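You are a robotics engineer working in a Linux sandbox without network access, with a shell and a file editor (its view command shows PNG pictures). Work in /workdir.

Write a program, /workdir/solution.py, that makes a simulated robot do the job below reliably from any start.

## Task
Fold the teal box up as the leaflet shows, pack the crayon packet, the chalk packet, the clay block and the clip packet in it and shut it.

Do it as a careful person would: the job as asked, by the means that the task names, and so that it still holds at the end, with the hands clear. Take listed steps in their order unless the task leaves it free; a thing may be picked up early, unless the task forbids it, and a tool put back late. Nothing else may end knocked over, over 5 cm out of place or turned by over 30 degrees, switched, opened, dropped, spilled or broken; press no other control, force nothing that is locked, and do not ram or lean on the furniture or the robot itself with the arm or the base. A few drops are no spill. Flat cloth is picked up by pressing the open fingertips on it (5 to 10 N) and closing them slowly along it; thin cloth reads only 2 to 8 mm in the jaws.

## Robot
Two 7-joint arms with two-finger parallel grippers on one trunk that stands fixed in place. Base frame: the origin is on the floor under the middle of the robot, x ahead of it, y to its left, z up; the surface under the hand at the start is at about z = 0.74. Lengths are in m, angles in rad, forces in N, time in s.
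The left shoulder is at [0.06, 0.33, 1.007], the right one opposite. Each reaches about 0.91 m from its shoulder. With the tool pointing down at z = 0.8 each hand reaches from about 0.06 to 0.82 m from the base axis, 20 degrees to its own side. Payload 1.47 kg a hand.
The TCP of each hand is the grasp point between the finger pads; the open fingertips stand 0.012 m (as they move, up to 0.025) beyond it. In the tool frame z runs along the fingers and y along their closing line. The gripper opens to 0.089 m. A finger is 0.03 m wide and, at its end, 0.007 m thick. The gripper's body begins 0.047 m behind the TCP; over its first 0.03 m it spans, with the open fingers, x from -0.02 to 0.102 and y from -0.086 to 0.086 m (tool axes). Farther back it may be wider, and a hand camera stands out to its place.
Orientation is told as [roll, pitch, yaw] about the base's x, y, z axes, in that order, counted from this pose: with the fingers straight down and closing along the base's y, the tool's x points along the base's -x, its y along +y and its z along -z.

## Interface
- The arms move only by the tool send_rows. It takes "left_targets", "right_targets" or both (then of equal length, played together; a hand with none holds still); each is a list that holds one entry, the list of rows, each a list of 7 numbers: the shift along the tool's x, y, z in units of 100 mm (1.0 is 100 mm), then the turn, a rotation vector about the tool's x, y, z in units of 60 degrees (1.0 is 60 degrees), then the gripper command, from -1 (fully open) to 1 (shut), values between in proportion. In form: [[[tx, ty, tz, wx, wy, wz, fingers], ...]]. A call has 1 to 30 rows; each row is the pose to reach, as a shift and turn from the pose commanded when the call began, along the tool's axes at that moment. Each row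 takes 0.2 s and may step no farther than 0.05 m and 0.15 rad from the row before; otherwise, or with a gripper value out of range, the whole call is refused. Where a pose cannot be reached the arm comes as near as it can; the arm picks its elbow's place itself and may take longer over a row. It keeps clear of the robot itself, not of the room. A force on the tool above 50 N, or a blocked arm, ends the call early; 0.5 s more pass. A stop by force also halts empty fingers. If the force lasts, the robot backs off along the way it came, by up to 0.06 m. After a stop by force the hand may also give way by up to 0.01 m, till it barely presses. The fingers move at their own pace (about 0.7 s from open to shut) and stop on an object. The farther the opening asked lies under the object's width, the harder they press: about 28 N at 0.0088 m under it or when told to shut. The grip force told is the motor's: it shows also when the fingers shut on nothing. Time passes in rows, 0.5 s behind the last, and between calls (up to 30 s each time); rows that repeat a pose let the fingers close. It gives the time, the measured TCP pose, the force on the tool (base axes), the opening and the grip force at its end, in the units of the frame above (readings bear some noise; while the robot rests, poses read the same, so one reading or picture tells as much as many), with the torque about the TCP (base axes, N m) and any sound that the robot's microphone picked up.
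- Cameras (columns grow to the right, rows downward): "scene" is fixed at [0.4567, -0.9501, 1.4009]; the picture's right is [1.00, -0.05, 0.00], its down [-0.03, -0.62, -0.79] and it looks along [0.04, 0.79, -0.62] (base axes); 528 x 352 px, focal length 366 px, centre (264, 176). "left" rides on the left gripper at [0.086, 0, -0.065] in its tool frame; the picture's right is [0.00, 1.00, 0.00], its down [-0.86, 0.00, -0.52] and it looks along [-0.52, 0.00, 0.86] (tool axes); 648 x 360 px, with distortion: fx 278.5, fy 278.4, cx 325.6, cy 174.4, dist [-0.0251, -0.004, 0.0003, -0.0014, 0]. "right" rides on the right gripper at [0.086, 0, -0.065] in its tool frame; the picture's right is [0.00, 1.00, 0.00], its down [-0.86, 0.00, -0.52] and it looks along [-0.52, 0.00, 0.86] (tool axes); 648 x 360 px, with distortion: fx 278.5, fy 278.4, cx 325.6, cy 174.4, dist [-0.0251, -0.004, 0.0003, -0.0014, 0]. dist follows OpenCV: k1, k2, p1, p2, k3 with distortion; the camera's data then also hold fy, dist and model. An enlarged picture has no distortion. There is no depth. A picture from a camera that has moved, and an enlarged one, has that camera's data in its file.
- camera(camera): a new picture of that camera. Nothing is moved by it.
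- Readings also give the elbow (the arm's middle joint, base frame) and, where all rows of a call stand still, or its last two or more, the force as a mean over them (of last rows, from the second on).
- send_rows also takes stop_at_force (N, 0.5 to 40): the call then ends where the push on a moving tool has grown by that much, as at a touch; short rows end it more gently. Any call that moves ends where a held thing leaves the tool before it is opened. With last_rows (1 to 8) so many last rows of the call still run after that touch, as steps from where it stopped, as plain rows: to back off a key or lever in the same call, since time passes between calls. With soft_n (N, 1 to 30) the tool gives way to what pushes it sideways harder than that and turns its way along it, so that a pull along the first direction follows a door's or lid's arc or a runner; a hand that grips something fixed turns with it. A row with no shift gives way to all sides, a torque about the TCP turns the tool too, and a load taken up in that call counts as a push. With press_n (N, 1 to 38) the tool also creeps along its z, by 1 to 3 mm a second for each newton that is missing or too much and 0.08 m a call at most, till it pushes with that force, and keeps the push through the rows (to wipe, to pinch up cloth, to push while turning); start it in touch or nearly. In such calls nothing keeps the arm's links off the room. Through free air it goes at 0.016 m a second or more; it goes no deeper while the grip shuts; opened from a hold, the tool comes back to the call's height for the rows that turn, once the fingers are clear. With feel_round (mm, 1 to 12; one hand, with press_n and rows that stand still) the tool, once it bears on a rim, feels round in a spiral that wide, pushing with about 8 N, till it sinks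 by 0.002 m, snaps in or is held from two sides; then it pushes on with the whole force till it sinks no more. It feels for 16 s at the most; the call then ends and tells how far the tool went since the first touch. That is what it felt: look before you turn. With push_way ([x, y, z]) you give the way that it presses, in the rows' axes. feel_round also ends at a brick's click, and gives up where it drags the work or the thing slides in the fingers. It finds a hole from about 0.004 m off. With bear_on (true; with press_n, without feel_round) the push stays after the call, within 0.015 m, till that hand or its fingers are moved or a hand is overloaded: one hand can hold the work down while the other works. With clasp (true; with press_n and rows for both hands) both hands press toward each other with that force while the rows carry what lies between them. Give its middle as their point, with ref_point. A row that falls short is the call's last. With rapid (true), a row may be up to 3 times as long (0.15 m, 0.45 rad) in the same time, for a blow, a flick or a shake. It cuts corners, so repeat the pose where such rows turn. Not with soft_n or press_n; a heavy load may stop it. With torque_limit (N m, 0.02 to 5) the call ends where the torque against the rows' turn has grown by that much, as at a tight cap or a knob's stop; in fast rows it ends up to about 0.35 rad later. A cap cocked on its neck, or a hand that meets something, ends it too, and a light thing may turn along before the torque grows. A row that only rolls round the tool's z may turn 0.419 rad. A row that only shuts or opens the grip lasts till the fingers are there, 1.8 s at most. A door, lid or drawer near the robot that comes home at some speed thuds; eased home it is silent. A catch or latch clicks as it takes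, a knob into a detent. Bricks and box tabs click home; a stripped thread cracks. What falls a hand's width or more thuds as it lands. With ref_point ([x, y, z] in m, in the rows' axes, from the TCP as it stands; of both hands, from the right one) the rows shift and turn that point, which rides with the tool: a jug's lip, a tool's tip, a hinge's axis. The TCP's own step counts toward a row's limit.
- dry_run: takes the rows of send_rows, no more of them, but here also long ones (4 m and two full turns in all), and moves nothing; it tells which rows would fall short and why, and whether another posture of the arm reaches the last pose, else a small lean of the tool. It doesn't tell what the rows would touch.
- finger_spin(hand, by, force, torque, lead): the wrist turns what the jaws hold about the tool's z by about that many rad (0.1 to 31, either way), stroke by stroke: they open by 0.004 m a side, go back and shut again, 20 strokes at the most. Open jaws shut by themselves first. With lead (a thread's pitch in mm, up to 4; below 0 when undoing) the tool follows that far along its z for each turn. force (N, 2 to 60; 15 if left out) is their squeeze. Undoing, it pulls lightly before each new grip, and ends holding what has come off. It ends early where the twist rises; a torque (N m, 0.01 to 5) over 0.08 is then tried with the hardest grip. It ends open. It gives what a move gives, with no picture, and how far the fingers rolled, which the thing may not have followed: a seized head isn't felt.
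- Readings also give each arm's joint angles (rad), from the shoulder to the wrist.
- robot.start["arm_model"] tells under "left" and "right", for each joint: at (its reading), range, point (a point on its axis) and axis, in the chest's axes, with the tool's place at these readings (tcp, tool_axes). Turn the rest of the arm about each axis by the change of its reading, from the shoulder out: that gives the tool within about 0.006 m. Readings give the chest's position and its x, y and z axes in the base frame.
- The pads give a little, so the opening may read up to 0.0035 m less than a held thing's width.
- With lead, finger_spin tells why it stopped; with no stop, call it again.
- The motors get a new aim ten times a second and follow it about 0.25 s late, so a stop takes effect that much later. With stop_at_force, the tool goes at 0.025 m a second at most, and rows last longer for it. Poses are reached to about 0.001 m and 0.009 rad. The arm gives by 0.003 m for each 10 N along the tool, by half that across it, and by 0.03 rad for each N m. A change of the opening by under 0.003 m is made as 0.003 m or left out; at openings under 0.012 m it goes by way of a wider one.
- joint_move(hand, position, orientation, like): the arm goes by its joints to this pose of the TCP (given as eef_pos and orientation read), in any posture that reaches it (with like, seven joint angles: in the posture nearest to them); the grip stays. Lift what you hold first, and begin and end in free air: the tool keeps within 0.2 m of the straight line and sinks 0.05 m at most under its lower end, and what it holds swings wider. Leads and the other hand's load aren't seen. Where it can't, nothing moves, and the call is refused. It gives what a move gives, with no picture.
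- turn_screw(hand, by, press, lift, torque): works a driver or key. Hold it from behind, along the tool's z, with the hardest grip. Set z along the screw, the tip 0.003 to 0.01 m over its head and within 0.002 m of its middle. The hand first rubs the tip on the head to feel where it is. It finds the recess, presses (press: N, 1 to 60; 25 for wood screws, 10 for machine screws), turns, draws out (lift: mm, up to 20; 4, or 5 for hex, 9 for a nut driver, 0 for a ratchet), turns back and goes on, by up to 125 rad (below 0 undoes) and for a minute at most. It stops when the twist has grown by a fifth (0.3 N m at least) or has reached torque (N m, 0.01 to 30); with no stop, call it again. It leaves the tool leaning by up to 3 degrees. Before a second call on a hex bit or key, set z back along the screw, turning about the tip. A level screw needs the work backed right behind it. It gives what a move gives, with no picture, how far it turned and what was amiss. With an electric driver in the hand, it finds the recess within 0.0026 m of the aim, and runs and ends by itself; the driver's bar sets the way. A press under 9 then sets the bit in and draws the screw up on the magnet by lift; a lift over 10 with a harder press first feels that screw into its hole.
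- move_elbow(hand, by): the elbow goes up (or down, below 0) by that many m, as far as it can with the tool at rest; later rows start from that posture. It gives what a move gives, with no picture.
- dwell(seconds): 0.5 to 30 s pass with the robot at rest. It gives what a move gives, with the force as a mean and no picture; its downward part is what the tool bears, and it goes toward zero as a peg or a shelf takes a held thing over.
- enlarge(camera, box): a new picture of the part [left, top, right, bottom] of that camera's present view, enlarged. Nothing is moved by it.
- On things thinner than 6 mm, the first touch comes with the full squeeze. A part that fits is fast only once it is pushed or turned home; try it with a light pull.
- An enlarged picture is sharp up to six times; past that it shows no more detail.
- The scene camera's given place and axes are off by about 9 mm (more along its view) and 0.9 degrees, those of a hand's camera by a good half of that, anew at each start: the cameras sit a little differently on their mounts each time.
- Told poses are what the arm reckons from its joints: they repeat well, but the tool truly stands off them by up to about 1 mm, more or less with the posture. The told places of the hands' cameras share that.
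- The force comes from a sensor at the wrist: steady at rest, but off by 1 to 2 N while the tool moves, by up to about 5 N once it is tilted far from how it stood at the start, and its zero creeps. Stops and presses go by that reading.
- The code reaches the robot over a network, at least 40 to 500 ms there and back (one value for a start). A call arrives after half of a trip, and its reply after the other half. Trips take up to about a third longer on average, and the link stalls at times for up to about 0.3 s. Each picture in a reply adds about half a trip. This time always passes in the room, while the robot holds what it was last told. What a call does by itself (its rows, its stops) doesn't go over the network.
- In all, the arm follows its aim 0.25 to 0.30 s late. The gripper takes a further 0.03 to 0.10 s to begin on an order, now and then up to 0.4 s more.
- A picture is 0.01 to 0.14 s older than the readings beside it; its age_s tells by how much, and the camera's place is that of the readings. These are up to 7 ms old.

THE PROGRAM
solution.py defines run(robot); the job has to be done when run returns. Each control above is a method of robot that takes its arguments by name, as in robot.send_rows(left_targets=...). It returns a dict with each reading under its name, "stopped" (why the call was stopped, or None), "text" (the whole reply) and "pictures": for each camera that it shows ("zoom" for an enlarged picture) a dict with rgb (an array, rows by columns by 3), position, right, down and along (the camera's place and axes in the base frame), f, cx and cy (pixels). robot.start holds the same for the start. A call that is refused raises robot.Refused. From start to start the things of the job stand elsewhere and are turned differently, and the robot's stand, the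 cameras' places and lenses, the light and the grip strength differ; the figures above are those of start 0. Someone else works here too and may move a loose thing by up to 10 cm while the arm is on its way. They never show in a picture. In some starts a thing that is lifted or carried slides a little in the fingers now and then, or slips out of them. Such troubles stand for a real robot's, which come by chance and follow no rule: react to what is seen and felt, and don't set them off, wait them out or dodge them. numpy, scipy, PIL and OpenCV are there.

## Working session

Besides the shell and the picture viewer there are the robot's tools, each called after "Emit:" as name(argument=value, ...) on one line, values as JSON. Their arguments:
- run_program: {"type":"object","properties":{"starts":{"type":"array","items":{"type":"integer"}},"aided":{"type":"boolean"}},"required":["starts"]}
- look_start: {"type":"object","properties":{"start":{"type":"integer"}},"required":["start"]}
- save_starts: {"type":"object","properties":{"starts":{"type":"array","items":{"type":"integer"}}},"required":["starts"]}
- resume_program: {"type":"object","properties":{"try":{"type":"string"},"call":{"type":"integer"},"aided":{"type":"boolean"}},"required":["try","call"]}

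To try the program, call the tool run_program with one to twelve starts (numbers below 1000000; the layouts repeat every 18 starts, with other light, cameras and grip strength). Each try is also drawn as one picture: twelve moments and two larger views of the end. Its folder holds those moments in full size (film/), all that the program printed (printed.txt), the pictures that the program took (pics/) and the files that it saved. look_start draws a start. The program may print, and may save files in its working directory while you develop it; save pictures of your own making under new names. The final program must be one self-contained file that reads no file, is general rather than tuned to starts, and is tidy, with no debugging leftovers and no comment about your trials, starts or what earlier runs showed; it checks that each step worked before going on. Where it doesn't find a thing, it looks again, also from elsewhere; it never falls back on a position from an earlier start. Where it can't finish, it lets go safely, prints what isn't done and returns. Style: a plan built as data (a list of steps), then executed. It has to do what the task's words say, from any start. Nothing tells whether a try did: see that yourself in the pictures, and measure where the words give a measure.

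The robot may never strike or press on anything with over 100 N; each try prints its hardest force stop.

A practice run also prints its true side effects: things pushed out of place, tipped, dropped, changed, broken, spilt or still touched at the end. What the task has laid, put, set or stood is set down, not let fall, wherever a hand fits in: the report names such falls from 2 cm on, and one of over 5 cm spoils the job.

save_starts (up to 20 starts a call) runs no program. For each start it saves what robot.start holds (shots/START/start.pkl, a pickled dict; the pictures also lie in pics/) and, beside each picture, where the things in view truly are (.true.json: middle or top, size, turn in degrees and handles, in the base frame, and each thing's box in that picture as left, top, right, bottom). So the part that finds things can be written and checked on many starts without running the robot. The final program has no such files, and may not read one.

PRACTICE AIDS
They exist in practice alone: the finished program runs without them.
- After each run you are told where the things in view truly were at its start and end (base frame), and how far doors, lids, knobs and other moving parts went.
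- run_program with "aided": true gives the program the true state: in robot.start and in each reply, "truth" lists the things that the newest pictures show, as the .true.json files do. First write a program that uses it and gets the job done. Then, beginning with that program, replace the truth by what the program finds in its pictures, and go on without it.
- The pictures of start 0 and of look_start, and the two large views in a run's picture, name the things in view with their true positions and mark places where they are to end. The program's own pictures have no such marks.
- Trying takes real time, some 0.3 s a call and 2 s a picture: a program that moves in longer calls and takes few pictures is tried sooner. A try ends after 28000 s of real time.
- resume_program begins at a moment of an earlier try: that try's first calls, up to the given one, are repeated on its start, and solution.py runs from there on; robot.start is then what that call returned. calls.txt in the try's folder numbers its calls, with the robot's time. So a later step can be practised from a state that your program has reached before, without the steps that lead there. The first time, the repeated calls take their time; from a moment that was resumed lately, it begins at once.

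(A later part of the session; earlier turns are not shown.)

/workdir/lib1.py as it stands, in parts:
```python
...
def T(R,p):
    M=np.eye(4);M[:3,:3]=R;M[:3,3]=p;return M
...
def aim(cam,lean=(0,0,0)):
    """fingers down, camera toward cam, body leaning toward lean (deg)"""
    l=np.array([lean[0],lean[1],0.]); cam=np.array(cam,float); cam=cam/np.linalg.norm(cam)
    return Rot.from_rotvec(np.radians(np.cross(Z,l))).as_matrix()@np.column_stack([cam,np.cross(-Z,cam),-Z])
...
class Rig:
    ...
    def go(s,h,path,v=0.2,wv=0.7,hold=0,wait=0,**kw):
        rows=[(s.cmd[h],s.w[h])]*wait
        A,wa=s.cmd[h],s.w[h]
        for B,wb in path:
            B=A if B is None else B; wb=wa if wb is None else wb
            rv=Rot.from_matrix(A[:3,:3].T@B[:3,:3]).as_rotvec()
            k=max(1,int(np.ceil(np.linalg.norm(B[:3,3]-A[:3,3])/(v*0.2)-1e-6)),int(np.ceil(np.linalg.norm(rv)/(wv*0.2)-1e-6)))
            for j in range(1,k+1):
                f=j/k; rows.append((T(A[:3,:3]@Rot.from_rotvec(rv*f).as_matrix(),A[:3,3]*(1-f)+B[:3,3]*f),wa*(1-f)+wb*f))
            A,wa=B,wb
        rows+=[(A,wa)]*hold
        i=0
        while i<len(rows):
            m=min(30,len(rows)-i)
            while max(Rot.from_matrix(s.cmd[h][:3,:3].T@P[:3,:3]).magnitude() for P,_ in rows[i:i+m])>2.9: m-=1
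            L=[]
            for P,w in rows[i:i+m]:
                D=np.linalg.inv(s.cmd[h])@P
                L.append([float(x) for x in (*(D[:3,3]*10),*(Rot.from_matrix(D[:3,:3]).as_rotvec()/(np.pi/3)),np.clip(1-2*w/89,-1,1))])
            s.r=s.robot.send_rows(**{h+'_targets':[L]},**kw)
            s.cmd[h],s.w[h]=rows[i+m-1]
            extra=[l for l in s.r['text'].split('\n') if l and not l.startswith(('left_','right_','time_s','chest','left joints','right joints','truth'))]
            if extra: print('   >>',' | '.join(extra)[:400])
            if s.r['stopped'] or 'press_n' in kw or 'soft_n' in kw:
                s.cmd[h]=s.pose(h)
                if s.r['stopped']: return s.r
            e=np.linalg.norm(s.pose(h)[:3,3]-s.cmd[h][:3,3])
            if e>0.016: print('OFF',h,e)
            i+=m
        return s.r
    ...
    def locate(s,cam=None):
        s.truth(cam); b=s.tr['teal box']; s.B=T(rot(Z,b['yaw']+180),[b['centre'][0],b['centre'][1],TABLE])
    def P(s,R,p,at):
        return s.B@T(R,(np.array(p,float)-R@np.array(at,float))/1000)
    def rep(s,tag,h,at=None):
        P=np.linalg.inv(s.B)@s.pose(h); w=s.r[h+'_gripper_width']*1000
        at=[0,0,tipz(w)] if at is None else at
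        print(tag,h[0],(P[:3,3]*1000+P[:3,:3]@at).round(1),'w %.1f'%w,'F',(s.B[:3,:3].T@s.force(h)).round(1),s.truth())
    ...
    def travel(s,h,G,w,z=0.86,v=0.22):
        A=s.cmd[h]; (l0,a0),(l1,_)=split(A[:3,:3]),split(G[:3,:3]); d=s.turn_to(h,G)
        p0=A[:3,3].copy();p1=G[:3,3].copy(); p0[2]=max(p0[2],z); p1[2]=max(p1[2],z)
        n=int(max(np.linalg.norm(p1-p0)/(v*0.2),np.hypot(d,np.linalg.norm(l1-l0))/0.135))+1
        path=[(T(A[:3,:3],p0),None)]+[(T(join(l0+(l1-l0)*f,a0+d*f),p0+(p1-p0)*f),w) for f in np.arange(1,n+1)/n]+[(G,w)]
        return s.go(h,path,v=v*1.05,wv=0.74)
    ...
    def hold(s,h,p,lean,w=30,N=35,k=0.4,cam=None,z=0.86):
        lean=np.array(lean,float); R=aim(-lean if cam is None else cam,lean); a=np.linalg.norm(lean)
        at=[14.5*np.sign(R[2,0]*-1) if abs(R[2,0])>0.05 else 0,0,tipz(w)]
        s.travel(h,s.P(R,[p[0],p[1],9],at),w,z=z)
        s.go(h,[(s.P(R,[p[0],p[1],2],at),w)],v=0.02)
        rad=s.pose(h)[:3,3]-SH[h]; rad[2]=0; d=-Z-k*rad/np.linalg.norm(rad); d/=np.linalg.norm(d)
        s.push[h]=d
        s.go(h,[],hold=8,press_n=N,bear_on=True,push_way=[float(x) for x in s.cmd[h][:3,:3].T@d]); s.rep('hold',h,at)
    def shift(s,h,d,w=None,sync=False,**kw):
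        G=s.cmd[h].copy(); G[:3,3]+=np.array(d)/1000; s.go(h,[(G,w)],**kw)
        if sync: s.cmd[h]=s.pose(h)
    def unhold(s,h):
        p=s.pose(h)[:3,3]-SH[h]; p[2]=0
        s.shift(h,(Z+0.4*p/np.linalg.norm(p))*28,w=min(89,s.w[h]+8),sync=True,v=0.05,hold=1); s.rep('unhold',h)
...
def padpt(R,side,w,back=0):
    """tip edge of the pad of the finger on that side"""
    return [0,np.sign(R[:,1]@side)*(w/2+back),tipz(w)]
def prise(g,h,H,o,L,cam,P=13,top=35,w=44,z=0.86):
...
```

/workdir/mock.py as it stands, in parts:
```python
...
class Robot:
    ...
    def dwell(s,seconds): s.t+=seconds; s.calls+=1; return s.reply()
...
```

```bash
cd /workdir; sed -n 8,12p runs/023_start9/calls.txt; cat > body.py <<'EOF'
def run(robot):
    g=Rig(robot); g.locate('right'); h='right'; g.w[h]=44
    H=np.array([-101.5,-20,0]); o=-U; L=53; r=43; w=30; cam=-V
    def pt(th,w=w,out=0):
        t=np.radians(th); l=np.interp(th,[20,60],[6,12]); R=aim(cam,o*l); at=padpt(R,o,w)
        edge=o*(L*np.cos(t)+1.5*np.sin(t))+Z*(1.5+L*np.sin(t)-1.5*np.cos(t))
        face=o*(r*np.cos(t)+1.5*np.sin(t))+Z*(1.5+r*np.sin(t)-1.5*np.cos(t))
        p=edge+R[:,2]*min(L-r,edge[2]-2) if th<90-l else face
        return (g.P(R,H+p+o*out,at),w)
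    def mv(a,b,tag='',**k):
        g.go(h,[pt(t) for t in np.linspace(a,b,int(abs(b-a)/9)+2)],v=0.06,hold=1); g.rep((tag,b),h)
    g.go(h,[pt(12,out=7)],v=0.06)
    mv(12,135); mv(135,55,'rel')
    mv(55,135); mv(135,55,'rel')
    mv(55,135); g.r=robot.dwell(seconds=25); g.rep('dwell',h); mv(135,55,'rel')
    for N in(15,25,36):
        mv(55,145)
        d=g.B[:3,:3]@(-Z-0.25*o); d/=np.linalg.norm(d)
        g.go(h,[],hold=8,press_n=N,push_way=[float(x) for x in g.cmd[h][:3,:3].T@d]); g.rep(N,h)
        g.shift(h,-d*(12+N*0.4),sync=True,v=0.05,hold=1); g.rep('off',h)
        mv(130,60,'rel')
EOF
cat lib1.py body.py > solution.py; python3 mock.py 9 2>&1| grep -E "==|Error|line"
```

```text
8 24.0 s send_rows
9 27.2 s send_rows
10 28.4 s send_rows
11 34.0 s send_rows
12 35.8 s send_rows
== start 9 calls 21 t 76
```

Emit:
resume_program(try="023_start9", call=10, aided=true)

```text
start 9: the program ran to its end; ended at 103 s after 21 calls; force stops 0; side effects: art box is still touched; art box right side is still touched; picture: runs/027_start9/film.png
truly, at the start (base frame, m): teal box middle [0.515, -0.069, 0.741], turned 179.0 degrees; crayon packet middle [0.727, 0.292, 0.757], turned 118.0 degrees; teal box inside top [0.515, -0.071, 0.743], turned 179.0 degrees; chalk packet middle [0.686, 0.371, 0.759], turned 118.0 degrees; clay block middle [0.612, 0.231, 0.758], turned 118.0 degrees; clip packet middle [0.57, 0.311, 0.758], turned 118.0 degrees; teal box back wall middle [0.512, -0.182, 0.741], turned to -0.0 degrees (shut 90.0, open 0.0); teal box right side middle [0.387, -0.066, 0.741], turned to 0.0 degrees (shut 90.0, open 0.0); teal box right back ear middle [0.384, -0.178, 0.741], turned to 0.0 degrees (shut 90.0, open 0.0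); teal box front wall middle [0.518, 0.044, 0.741], turned to -0.0 degrees (shut 90.0, open 0.0); teal box left side middle [0.643, -0.072, 0.741], turned to 0.0 degrees (shut 90.0, open 0.0); teal box left back ear middle [0.64, -0.185, 0.741], turned to 0.0 degrees (shut 90.0, open 0.0); teal box wall top middle [0.519, 0.074, 0.741], turned to -0.0 degrees (shut 90.0, open 0.0); order board middle [0.649, 0.301, 0.744], turned 118.0 degrees; teal box right front ear middle [0.39, 0.047, 0.741], turned to -0.0 degrees (shut 90.0, open 0.0); teal box lid middle [0.509, -0.29, 0.741], turned to 0.0 degrees (shut 90.0, open 0.0)
truly, at the end (base frame, m): teal box middle [0.515, -0.069, 0.744], turned 178.0 degrees; crayon packet middle [0.727, 0.292, 0.757], turned 118.0 degrees; teal box inside top [0.515, -0.071, 0.745], turned 178.0 degrees; chalk packet middle [0.686, 0.371, 0.759], turned 118.0 degrees; clay block middle [0.612, 0.231, 0.758], turned 118.0 degrees; clip packet middle [0.57, 0.311, 0.758], turned 118.0 degrees; teal box right side middle [0.407, -0.066, 0.772], turned to 73.7 degrees (shut 90.0, open 0.0); teal box front wall middle [0.518, 0.044, 0.744], turned to 0.2 degrees (shut 90.0, open 0.0); teal box right back ear middle [0.387, -0.172, 0.767], turned to -38.0 degrees (shut 90.0, open 0.0); teal box left side middle [0.643, -0.073, 0.741], turned to 1.4 degrees (shut 90.0, open 0.0); teal box left front ear middle [0.646, 0.04, 0.741], turned to 0.1 degrees (shut 90.0, open 0.0); teal box wall top middle [0.519, 0.074, 0.744], turned to -0.0 degrees (shut 90.0, open 0.0); teal box right front ear middle [0.392, 0.04, 0.767], turned to -38.7 degrees (shut 90.0, open 0.0); teal box inner wall middle [0.52, 0.103, 0.744], turned to -0.0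 degrees (shut 90.0, open 0.0); teal box back wall middle [0.512, -0.183, 0.744], turned to 0.4 degrees (shut 90.0, open 0.0); teal box left back ear middle [0.64, -0.185, 0.742], turned to 0.1 degrees (shut 90.0, open 0.0)
truly, parts that move: teal box back wall turns from 90 (shut) to 0 (open) degrees: -0 at the start, -0 to 0.4 on the way, 0.4 at the end; teal box right side turns from 90 (shut) to 0 (open) degrees: 0 at the start, 0 to 159.6 on the way, 73.7 at the end; teal box right back ear turns from 90 (shut) to 0 (open) degrees: 0 at the start, -73.7 to 0 on the way, -38 at the end; teal box front wall turns from 90 (shut) to 0 (open) degrees: -0 at the start, -0 to 0.2 on the way, 0.2 at the end; teal box left side turns from 90 (shut) to 0 (open) degrees: 0 at the start, 0 to 1.4 on the way, 1.4 at the end; teal box left back ear turns from 90 (shut) to 0 (open) degrees: 0 at the start, 0 to 0.1 on the way, 0.1 at the end; teal box wall top turns from 90 (shut) to 0 (open) degrees: -0 at the start, -0 to -0 on the way, -0 at the end; teal box right front ear turns from 90 (shut) to 0 (open) degrees: -0 at the start, -73.8 to -0 on the way, -38.7 at the end
('', 135) r [-58.6 -20.4  36.6] w 29.0 F [-2.1 -0.7  3.2] t=34.9 ([0.515, -0.069, 0.741], 179.0, 0) rs 132
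('rel', 55) r [-116.3  -20.2   37.1] w 28.7 F [-0.1  0.2  0.3] t=37.7 ([0.515, -0.069, 0.741], 179.0, 0) rs 67
('', 135) r [-57.7 -19.7  37. ] w 29.0 F [-1.5  0.4  2.6] t=40.5 ([0.515, -0.069, 0.741], 179.0, 0) rs 132
('rel', 55) r [-116.6  -19.9   36.6] w 28.7 F [0.2 0.1 0.2] t=43.3 ([0.515, -0.069, 0.741], 179.0, 0) rs 71
('', 135) r [-57.4 -20.1  36.2] w 29.0 F [-1.5 -0.3  3.3] t=46.1 ([0.515, -0.069, 0.741], 179.0, 0) rs 133
dwell r [-57.4 -20.1  36.1] w 29.0 F [-1.3 -0.3  3. ] t=71.7 ([0.515, -0.069, 0.741], 179.0, 0) rs 134
('rel', 55) r [-116.7  -20.2   37.5] w 28.7 F [0.1 0.2 0.3] t=74.5 ([0.515, -0.069, 0.741], 179.0, 0) rs 79
('', 145) r [-53.5 -20.2  32.9] w 29.7 F [-5.2 -2.8  7.5] t=77.7 ([0.515, -0.069, 0.741], 179.0, 0) rs 140, rbe -9, rfe -9
15 r [-50.9 -20.3  29.3] w 29.7 F [-5.3 -3.5 11.5] t=79.9 ([0.515, -0.069, 0.741], 179.0, 0) rs 146, rbe -26, rfe -26
off r [-56.6 -20.3  41.1] w 29.0 F [-1.8  0.2  0.5] t=81.1 ([0.515, -0.069, 0.741], 179.0, 0) rs 130, rbe -9, rfe -9
('rel', 60) r [-111.8  -19.3   40.1] w 28.7 F [0.2 0.2 0.2] t=83.7 ([0.515, -0.069, 0.741], 179.0, 0) rs 84, rbe -9, rfe -9
('', 145) r [-52.3 -19.8  32.3] w 29.7 F [-4.3 -1.4  5. ] t=86.9 ([0.515, -0.069, 0.741], 179.0, 0) rs 142, rbe -16, rfe -16
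25 r [-47.6 -19.9  19.6] w 30.1 F [-7.7 -4.5 15.4] t=89.1 ([0.515, -0.069, 0.741], 179.0, 0) rs 160, rbe -73, rfe -73
off r [-53.3 -20.1  36.1] w 29.0 F [-1.2 -0.4  0.9] t=90.5 ([0.515, -0.069, 0.741], 179.0, 0) rs 137, rbe -34, rfe -34
('rel', 60) r [-111.9  -19.7   39.8] w 28.7 F [0.3 0.2 0.3] t=93.2 ([0.515, -0.069, 0.741], 179.0, 0) rs 88, rbe -34, rfe -34
('', 145) r [-52.5 -20.   30.4] w 29.0 F [-0.9  0.6  1.9] t=96.4 ([0.515, -0.069, 0.741], 179.0, 0) rs 144, rbe -34, rfe -34
36 r [-47.2 -18.2   1.4] w 33.9 F [-9.4 -1.9 12.4] t=99.1 ([0.516, -0.069, 0.741], 179.0, 0) rs 159, rbe -74, rfe -74
off r [-49.6 -19.6  26.1] w 31.5 F [ 1.3 -0.3  3. ] t=100.5 ([0.516, -0.069, 0.741], 179.0, 0) rs 140, rbe -38, rfe -38
('rel', 60) r [-108.5  -19.9   41. ] w 30.8 F [9.6 1.6 1.1] t=103.3 ([0.515, -0.069, 0.744], 178.0, 1) rs 74, rbe -38, ls 1, rfe -39
```

```bash
cd /workdir; cat > body.py <<'EOF'
def run(robot):
    g=Rig(robot); g.locate('right'); h='right'; g.w[h]=44
    H=np.array([-101.5,-20,0]); o=-U; L=53; r=40; w=30; cam=-V
    def pt(th,w=w,out=0,dz=0):
        t=np.radians(th); l=np.interp(th,[20,60],[6,12]); R=aim(cam,o*l); at=padpt(R,o,w)
        edge=o*(L*np.cos(t)+1.5*np.sin(t))+Z*(1.5+L*np.sin(t)-1.5*np.cos(t))
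        face=o*(r*np.cos(t)+1.5*np.sin(t))+Z*(1.5+r*np.sin(t)-1.5*np.cos(t))
        p=edge+R[:,2]*min(L-r,edge[2]-2) if th<90-l else face
        return (g.P(R,H+p+o*out+Z*dz,at),w)
    def mv(a,b,tag='',**k):
        g.go(h,[pt(t) for t in np.linspace(a,b,int(abs(b-a)/12)+2)],v=0.08,hold=1); g.rep((tag,b),h)
    g.go(h,[pt(12,out=7)],v=0.06)
    mv(12,70)
    for s in(5,10,20,30):
        mv(70,158); g.r=robot.dwell(seconds=s); g.rep(('dwell',s),h); mv(158,70,'rel')
    g.go(h,[pt(70,dz=40)])
    g.unhold('left'); g.hold('left',[0,70],25*V,w=60,z=0.76); g.locate()
    e=-V; H=o*101.5+e*83.2; R=aim(cam)
    def pt(x,y,w,zz=21): return (g.P(R,H-o*x+e*y+Z*zz,padpt(R,-o,w)),w)
    g.travel(h,pt(-52,38,0,60)[0],0,z=0.82)
    g.go(h,[pt(-52,38,0),pt(-10,42,0),pt(13,38,16),pt(30,27,44),pt(38,5,52)],v=0.07); g.rep('ear 105',h)
    g.go(h,[pt(32,-22,44),pt(20,-28,30),pt(10,-30,16),pt(2,-30,4)],v=0.05,hold=2); g.rep('pinched',h)
    g.go(h,[pt(8,-30,16),pt(22,-25,34),pt(34,-10,46),pt(34,22,46),pt(34,22,46,78)],v=0.1); g.rep('ear done',h)
EOF
cat lib1.py body.py > solution.py; python3 mock.py 9 2>&1| grep -E "==|Error|line"
```

```text
== start 9 calls 27 t 126
```

Emit:
resume_program(try="023_start9", call=10, aided=true)

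```text
start 9: the program ran to its end; ended at 139 s after 24 calls; force stops 1, the hardest at 50 N; side effects: art box is still touched; picture: runs/028_start9/film.png
truly, at the start (base frame, m): teal box middle [0.515, -0.069, 0.741], turned 179.0 degrees; crayon packet middle [0.727, 0.292, 0.757], turned 118.0 degrees; teal box inside top [0.515, -0.071, 0.743], turned 179.0 degrees; chalk packet middle [0.686, 0.371, 0.759], turned 118.0 degrees; clay block middle [0.612, 0.231, 0.758], turned 118.0 degrees; clip packet middle [0.57, 0.311, 0.758], turned 118.0 degrees; teal box back wall middle [0.512, -0.182, 0.741], turned to -0.0 degrees (shut 90.0, open 0.0); teal box right side middle [0.387, -0.066, 0.741], turned to 0.0 degrees (shut 90.0, open 0.0); teal box right back ear middle [0.384, -0.178, 0.741], turned to 0.0 degrees (shut 90.0, open 0.0); teal box front wall middle [0.518, 0.044, 0.741], turned to -0.0 degrees (shut 90.0, open 0.0); teal box left side middle [0.643, -0.072, 0.741], turned to 0.0 degrees (shut 90.0, open 0.0); teal box left back ear middle [0.64, -0.185, 0.741], turned to 0.0 degrees (shut 90.0, open 0.0); teal box wall top middle [0.519, 0.074, 0.741], turned to -0.0 degrees (shut 90.0, open 0.0); order board middle [0.649, 0.301, 0.744], turned 118.0 degrees; teal box right front ear middle [0.39, 0.047, 0.741], turned to -0.0 degrees (shut 90.0, open 0.0); teal box lid middle [0.509, -0.29, 0.741], turned to 0.0 degrees (shut 90.0, open 0.0)
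truly, at the end (base frame, m): teal box middle [0.519, -0.071, 0.741], turned -180.0 degrees; crayon packet middle [0.727, 0.292, 0.757], turned 118.0 degrees; teal box inside top [0.519, -0.073, 0.743], turned -180.0 degrees; chalk packet middle [0.686, 0.371, 0.759], turned 118.0 degrees; clay block middle [0.612, 0.231, 0.758], turned 118.0 degrees; teal box front wall middle [0.519, 0.042, 0.742], turned to 0.2 degrees (shut 90.0, open 0.0); teal box wall top middle [0.519, 0.072, 0.742], turned to -0.0 degrees (shut 90.0, open 0.0); teal box right back ear middle [0.392, -0.184, 0.749], turned to -0.0 degrees (shut 90.0, open 0.0); teal box inner wall middle [0.519, 0.101, 0.742], turned to -0.0 degrees (shut 90.0, open 0.0); teal box right front ear middle [0.392, 0.041, 0.749], turned to 0.0 degrees (shut 90.0, open 0.0); teal box back wall middle [0.519, -0.184, 0.741], turned to 0.0 degrees (shut 90.0, open 0.0); teal box right side middle [0.392, -0.071, 0.749], turned to 16.2 degrees (shut 90.0, open 0.0); teal box left front ear middle [0.647, 0.041, 0.742], turned to 0.1 degrees (shut 90.0, open 0.0); teal box left side middle [0.647, -0.071, 0.742], turned to 0.6 degrees (shut 90.0, open 0.0); teal box right lid wing middle [0.402, -0.296, 0.742], turned to 0.0 degrees (shut 90.0, open 0.0); teal box lid middle [0.519, -0.292, 0.742], turned to -0.0 degrees (shut 90.0, open 0.0)
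truly, parts that move: teal box back wall turns from 90 (shut) to 0 (open) degrees: -0 at the start, -0 to -0 on the way, 0 at the end; teal box right side turns from 90 (shut) to 0 (open) degrees: 0 at the start, 0 to 16.3 on the way, 16.2 at the end; teal box right back ear turns from 90 (shut) to 0 (open) degrees: 0 at the start, 0 to 0 on the way, -0 at the end; teal box front wall turns from 90 (shut) to 0 (open) degrees: -0 at the start, -0 to 0.2 on the way, 0.2 at the end; teal box left side turns from 90 (shut) to 0 (open) degrees: 0 at the start, 0 to 0.6 on the way, 0.6 at the end; teal box left back ear turns from 90 (shut) to 0 (open) degrees: 0 at the start, 0 to 0.1 on the way, 0 at the end; teal box wall top turns from 90 (shut) to 0 (open) degrees: -0 at the start, -0 to -0 on the way, -0 at the end; teal box right front ear turns from 90 (shut) to 0 (open) degrees: -0 at the start, -0 to -0 on the way, 0 at the end
, -0.071, 0.741], 180.0, 0) rs 16, ls 1
('dwell', 5) r [-51.9 -20.2  20.2] w 28.7 F [0.1 0.1 0.2] t=42.0 ([0.52, -0.071, 0.741], 180.0, 0) rs 16, ls 1
   >> stops so far: 1, the hardest at 50 N
('rel', 70) r [-105.1  -20.4   40.9] w 28.7 F [0.2 0.4 0.1] t=44.6 ([0.52, -0.071, 0.741], 180.0, 0) rs 16, ls 1
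   >> stops so far: 1, the hardest at 50 N
('', 158) r [-52.2 -20.   20.3] w 28.7 F [0.2 0.1 0.2] t=47.2 ([0.52, -0.071, 0.741], 180.0, 0) rs 16, ls 1
('dwell', 10) r [-52.3 -20.   20.4] w 28.7 F [0.2 0.1 0.2] t=57.8 ([0.52, -0.071, 0.741], 180.0, 0) rs 16, ls 1
   >> stops so far: 1, the hardest at 50 N
('rel', 70) r [-105.3  -19.8   41.2] w 28.7 F [0.2 0.  0.3] t=60.4 ([0.52, -0.071, 0.741], 180.0, 0) rs 16, ls 1
   >> stops so far: 1, the hardest at 50 N
('', 158) r [-51.8 -20.5  20.4] w 28.7 F [0.1 0.  0.1] t=63.0 ([0.52, -0.071, 0.741], 180.0, 0) rs 16, ls 1
('dwell', 20) r [-51.8 -20.5  20.4] w 28.7 F [ 0.1 -0.   0.1] t=83.5 ([0.52, -0.071, 0.741], 180.0, 0) rs 16, ls 1
   >> stops so far: 1, the hardest at 50 N
('rel', 70) r [-105.1  -20.1   41.1] w 28.7 F [0.3 0.  0.3] t=86.2 ([0.52, -0.071, 0.741], 180.0, 0) rs 16, ls 1
   >> stops so far: 1, the hardest at 50 N
('', 158) r [-51.9 -20.5  20.7] w 28.7 F [0.1 0.  0.2] t=88.8 ([0.52, -0.071, 0.741], 180.0, 0) rs 16, ls 1
('dwell', 30) r [-51.9 -20.5  20.8] w 28.7 F [0.1 0.  0.3] t=119.3 ([0.52, -0.071, 0.741], 180.0, 0) rs 16, ls 1
   >> stops so far: 1, the hardest at 50 N
('rel', 70) r [-105.2  -20.1   40.7] w 28.7 F [0.4 0.2 0.1] t=122.0 ([0.52, -0.071, 0.741], 180.0, 0) rs 16, ls 1
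   >> stops so far: 1, the hardest at 50 N
   >> stops so far: 1, the hardest at 50 N
unhold l [65.2 30.1 37. ] w 39.5 F [0.1 0.3 0.2] t=124.4 ([0.519, -0.071, 0.741], -180.0, 0) ls 1, rs 16
   >> stops so far: 1, the hardest at 50 N
   >> stops so far: 1, the hardest at 50 N
   >> stops so far: 1, the hardest at 50 N
hold l [-1.4 69.1  1.9] w 63.7 F [-2.6  2.3 29.7] t=129.0 ([0.519, -0.071, 0.741], -180.0, 0) rs 16, ls 1
   >> stops so far: 1, the hardest at 50 N
   >> stops so far: 1, the hardest at 50 N
ear 105 r [-90.8 -87.6  20.6] w 52.2 F [0.  0.1 0.2] t=134.6 ([0.519, -0.071, 0.741], -180.0, 0) rs 16, ls 1
   >> stops so far: 1, the hardest at 50 N
pinched r [-102.4  -53.4   20.3] w 4.9 F [0.4 0.  0.3] t=136.8 ([0.519, -0.071, 0.741], -180.0, 0) rs 16, ls 1
   >> stops so far: 1, the hardest at 50 N
ear done r [ -91.9 -105.    77.4] w 45.8 F [0.3 0.1 0. ] t=139.2 ([0.519, -0.071, 0.741], -180.0, 0) rs 16, ls 1
```

```bash
cd /workdir; cut -c1-200 runs/028_start9/printed.txt | head -4
```

```text
   >> stops so far: 1, the hardest at 50 N | stopped in row 6 (left hand): the force on the tool passed its limit at 50 N (the readings are from after the stop); the commanded pose is now the measured
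('', 70) r [-126.6  -21.6   27.2] w 28.7 F [0.6 0.  0.6] t=32.8 ([0.52, -0.071, 0.741], 180.0, 0) rs 16, ls 1
   >> stops so far: 1, the hardest at 50 N
('', 158) r [-52.  -20.2  20.2] w 28.7 F [0.1 0.1 0.2] t=36.4 ([0.52, -0.071, 0.741], 180.0, 0) rs 16, ls 1
```

```bash
cd /workdir; python3 - <<'EOF'
s=open('lib1.py').read()
s=s.replace("'truth'))]","'truth','stops so far'))]")
open('lib1.py','w').write(s)
s=open('body.py').read()
s=s.replace("""    H=np.array([-101.5,-20,0]); o=-U; L=53; r=40; w=30; cam=-V
""","""    o=-U; L=53; cam=-V
    prise(g,h,[-101.5,50,0],o,L,cam,top=52,z=0.74); g.locate()
    H=np.array([-101.5,-20,0]); r=39; w=30
""")
s=s.replace("l=np.interp(th,[20,60],[6,12])","l=12").replace("min(L-r,edge[2]-2)","min(L-r,edge[2]-4)").replace("pt(12,out=7)","pt(18,out=9)").replace("mv(12,70)","mv(18,70)")
open('body.py','w').write(s)
EOF
cat lib1.py body.py > solution.py; python3 mock.py 9 2>&1| grep -E "==|Error|line"
```

```text
== start 9 calls 30 t 128
```

Emit:
resume_program(try="023_start9", call=7, aided=true)

```text
start 9: the program ran to its end; ended at 144 s after 28 calls; force stops 0; side effects: art box is still touched; picture: runs/029_start9/film.png
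truly, at the start (base frame, m): teal box middle [0.515, -0.069, 0.741], turned 179.0 degrees; crayon packet middle [0.727, 0.292, 0.757], turned 118.0 degrees; teal box inside top [0.515, -0.071, 0.743], turned 179.0 degrees; chalk packet middle [0.686, 0.371, 0.759], turned 118.0 degrees; clay block middle [0.612, 0.231, 0.758], turned 118.0 degrees; clip packet middle [0.57, 0.311, 0.758], turned 118.0 degrees; teal box back wall middle [0.512, -0.182, 0.741], turned to -0.0 degrees (shut 90.0, open 0.0); teal box right side middle [0.387, -0.066, 0.741], turned to 0.0 degrees (shut 90.0, open 0.0); teal box right back ear middle [0.384, -0.178, 0.741], turned to 0.0 degrees (shut 90.0, open 0.0); teal box front wall middle [0.518, 0.044, 0.741], turned to -0.0 degrees (shut 90.0, open 0.0); teal box left side middle [0.643, -0.072, 0.741], turned to 0.0 degrees (shut 90.0, open 0.0); teal box left back ear middle [0.64, -0.185, 0.741], turned to 0.0 degrees (shut 90.0, open 0.0); teal box wall top middle [0.519, 0.074, 0.741], turned to -0.0 degrees (shut 90.0, open 0.0); order board middle [0.649, 0.301, 0.744], turned 118.0 degrees; teal box right front ear middle [0.39, 0.047, 0.741], turned to -0.0 degrees (shut 90.0, open 0.0); teal box lid middle [0.509, -0.29, 0.741], turned to 0.0 degrees (shut 90.0, open 0.0)
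truly, at the end (base frame, m): teal box middle [0.524, -0.062, 0.741], turned 179.0 degrees; crayon packet middle [0.727, 0.292, 0.757], turned 118.0 degrees; teal box inside top [0.524, -0.063, 0.743], turned 179.0 degrees; chalk packet middle [0.686, 0.371, 0.759], turned 118.0 degrees; clay block middle [0.612, 0.231, 0.758], turned 118.0 degrees; clip packet middle [0.57, 0.311, 0.758], turned 118.0 degrees; teal box front wall middle [0.525, 0.052, 0.742], turned to 1.0 degrees (shut 90.0, open 0.0); teal box right back ear middle [0.423, -0.173, 0.768], turned to 3.3 degrees (shut 90.0, open 0.0); teal box wall top middle [0.526, 0.081, 0.742], turned to -0.0 degrees (shut 90.0, open 0.0); teal box inner wall middle [0.526, 0.111, 0.743], turned to -0.0 degrees (shut 90.0, open 0.0); teal box right side middle [0.423, -0.061, 0.768], turned to 91.3 degrees (shut 90.0, open 0.0); teal box right front ear middle [0.411, 0.049, 0.768], turned to -27.6 degrees (shut 90.0, open 0.0); teal box back wall middle [0.523, -0.175, 0.741], turned to -0.0 degrees (shut 90.0, open 0.0); teal box left front ear middle [0.653, 0.049, 0.742], turned to 1.3 degrees (shut 90.0, open 0.0); teal box left side middle [0.652, -0.063, 0.742], turned to 0.1 degrees (shut 90.0, open 0.0); teal box right lid wing middle [0.404, -0.285, 0.742], turned to 0.3 degrees (shut 90.0, open 0.0)
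truly, parts that move: teal box back wall turns from 90 (shut) to 0 (open) degrees: -0 at the start, -16.2 to 0.1 on the way, -0 at the end; teal box right side turns from 90 (shut) to 0 (open) degrees: 0 at the start, 0 to 152.5 on the way, 91.3 at the end; teal box right back ear turns from 90 (shut) to 0 (open) degrees: 0 at the start, -51.1 to 33.4 on the way, 3.3 at the end; teal box front wall turns from 90 (shut) to 0 (open) degrees: -0 at the start, -0 to 4.4 on the way, 1 at the end; teal box left side turns from 90 (shut) to 0 (open) degrees: 0 at the start, 0 to 0.1 on the way, 0.1 at the end; teal box left back ear turns from 90 (shut) to 0 (open) degrees: 0 at the start, 0 to 0.1 on the way, 0.1 at the end; teal box wall top turns from 90 (shut) to 0 (open) degrees: -0 at the start, -0 to -0 on the way, -0 at the end; teal box right front ear turns from 90 (shut) to 0 (open) degrees: -0 at the start, -51.1 to -0 on the way, -27.6 at the end
.1] w 45.5 F [-7.3 -0.1  2.3] t=28.5 ([0.515, -0.069, 0.741], 179.0, 0) rs 48
let go r [-164.4   49.5   28.5] w 44.1 F [0.2 0.1 0. ] t=29.9 ([0.515, -0.069, 0.741], 179.0, 0) rs 20
('', 70) r [-106.2  -20.    40.3] w 29.7 F [-4.8 -0.1  2. ] t=34.5 ([0.515, -0.069, 0.741], 179.0, 0) rs 66
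('', 158) r [-54.2 -20.3  26.9] w 30.4 F [-9.3 -4.3 17.2] t=37.1 ([0.515, -0.069, 0.741], 179.0, 0) rs 145, rbe -21, rfe -21
('dwell', 5) r [-52.6 -20.2  24.4] w 29.7 F [-7.1 -2.9 12. ] t=42.7 ([0.515, -0.069, 0.741], 179.0, 0) rs 150, rbe -43, rfe -43
('rel', 70) r [-103.2  -20.    40.1] w 28.7 F [0.2 0.1 0.1] t=45.3 ([0.515, -0.069, 0.741], 179.0, 0) rs 87, rbe -19, rfe -19
('', 158) r [-52.7 -20.3  25. ] w 30.1 F [-7.2 -2.9 12.4] t=47.9 ([0.515, -0.069, 0.741], 179.0, 0) rs 149, rbe -36, rfe -36
('dwell', 10) r [-52.2 -20.4  23.5] w 29.7 F [-5.7 -1.9  8.8] t=58.5 ([0.515, -0.069, 0.741], 179.0, 0) rs 152, rbe -51, rfe -51
('rel', 70) r [-103.   -19.9   40.3] w 28.7 F [-0.   0.1  0.1] t=61.1 ([0.515, -0.069, 0.741], 179.0, 0) rs 91, rbe -27, rfe -27
('', 158) r [-52.4 -20.   24.3] w 29.7 F [-6.1 -2.   9.6] t=63.7 ([0.515, -0.069, 0.741], 179.0, 0) rs 151, rbe -43, rfe -43
('dwell', 20) r [-51.6 -20.2  23.6] w 29.7 F [-5.1 -1.6  7.9] t=84.3 ([0.516, -0.069, 0.741], 179.0, 0) rs 152, rbe -50, rfe -50
('rel', 70) r [-103.3  -20.1   39.9] w 28.7 F [0.1 0.1 0.2] t=86.9 ([0.516, -0.069, 0.741], 179.0, 0) rs 91, rbe -27, rfe -27
('', 158) r [-52.3 -20.5  24.2] w 29.7 F [-5.9 -2.7  9.6] t=89.5 ([0.516, -0.069, 0.741], 179.0, 0) rs 151, rbe -44, rfe -44
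('dwell', 30) r [-51.5 -20.1  23.2] w 29.7 F [-4.8 -2.   7.7] t=120.0 ([0.516, -0.069, 0.741], 178.0, 0) rs 152, rbe -51, rfe -51
('rel', 70) r [-103.1  -20.5   40.1] w 28.7 F [0.1 0.1 0.1] t=122.7 ([0.516, -0.069, 0.741], 178.0, 0) rs 91, rbe -28, rfe -28
OFF left 0.02896849675769127
unhold l [56.7 36.7  9.7] w 39.9 F [ 0.3  0.3 -0.1] t=125.6 ([0.516, -0.069, 0.742], 178.0, 0) rs 91, rbe -28, rfe -28
hold l [-1.5 68.7  2. ] w 63.3 F [-2.4  2.  29.6] t=130.2 ([0.516, -0.069, 0.741], 178.0, 0) rs 91, rbe -28, rfe -28
ear 105 r [ -92.6 -101.2   21.6] w 52.8 F [-12.4 -24.1  12. ] t=134.9 ([0.524, -0.062, 0.747], 180.0, 4) rbe 33, fw 4, rs 116, rfe -28, bw -16, lfe 4
pinched r [-102.   -53.3   21. ] w 34.3 F [ 0.1 -0.2  1.3] t=137.1 ([0.524, -0.061, 0.741], 179.0, 0) fw 1, rbe 6, rs 90, rfe -28, lfe 1
ear done r [ -90.9 -104.9   78.1] w 46.5 F [0.2 0.2 0. ] t=144.2 ([0.524, -0.062, 0.741], 179.0, 0) fw 1, rbe 3, rs 91, rfe -28, lfe 1
```

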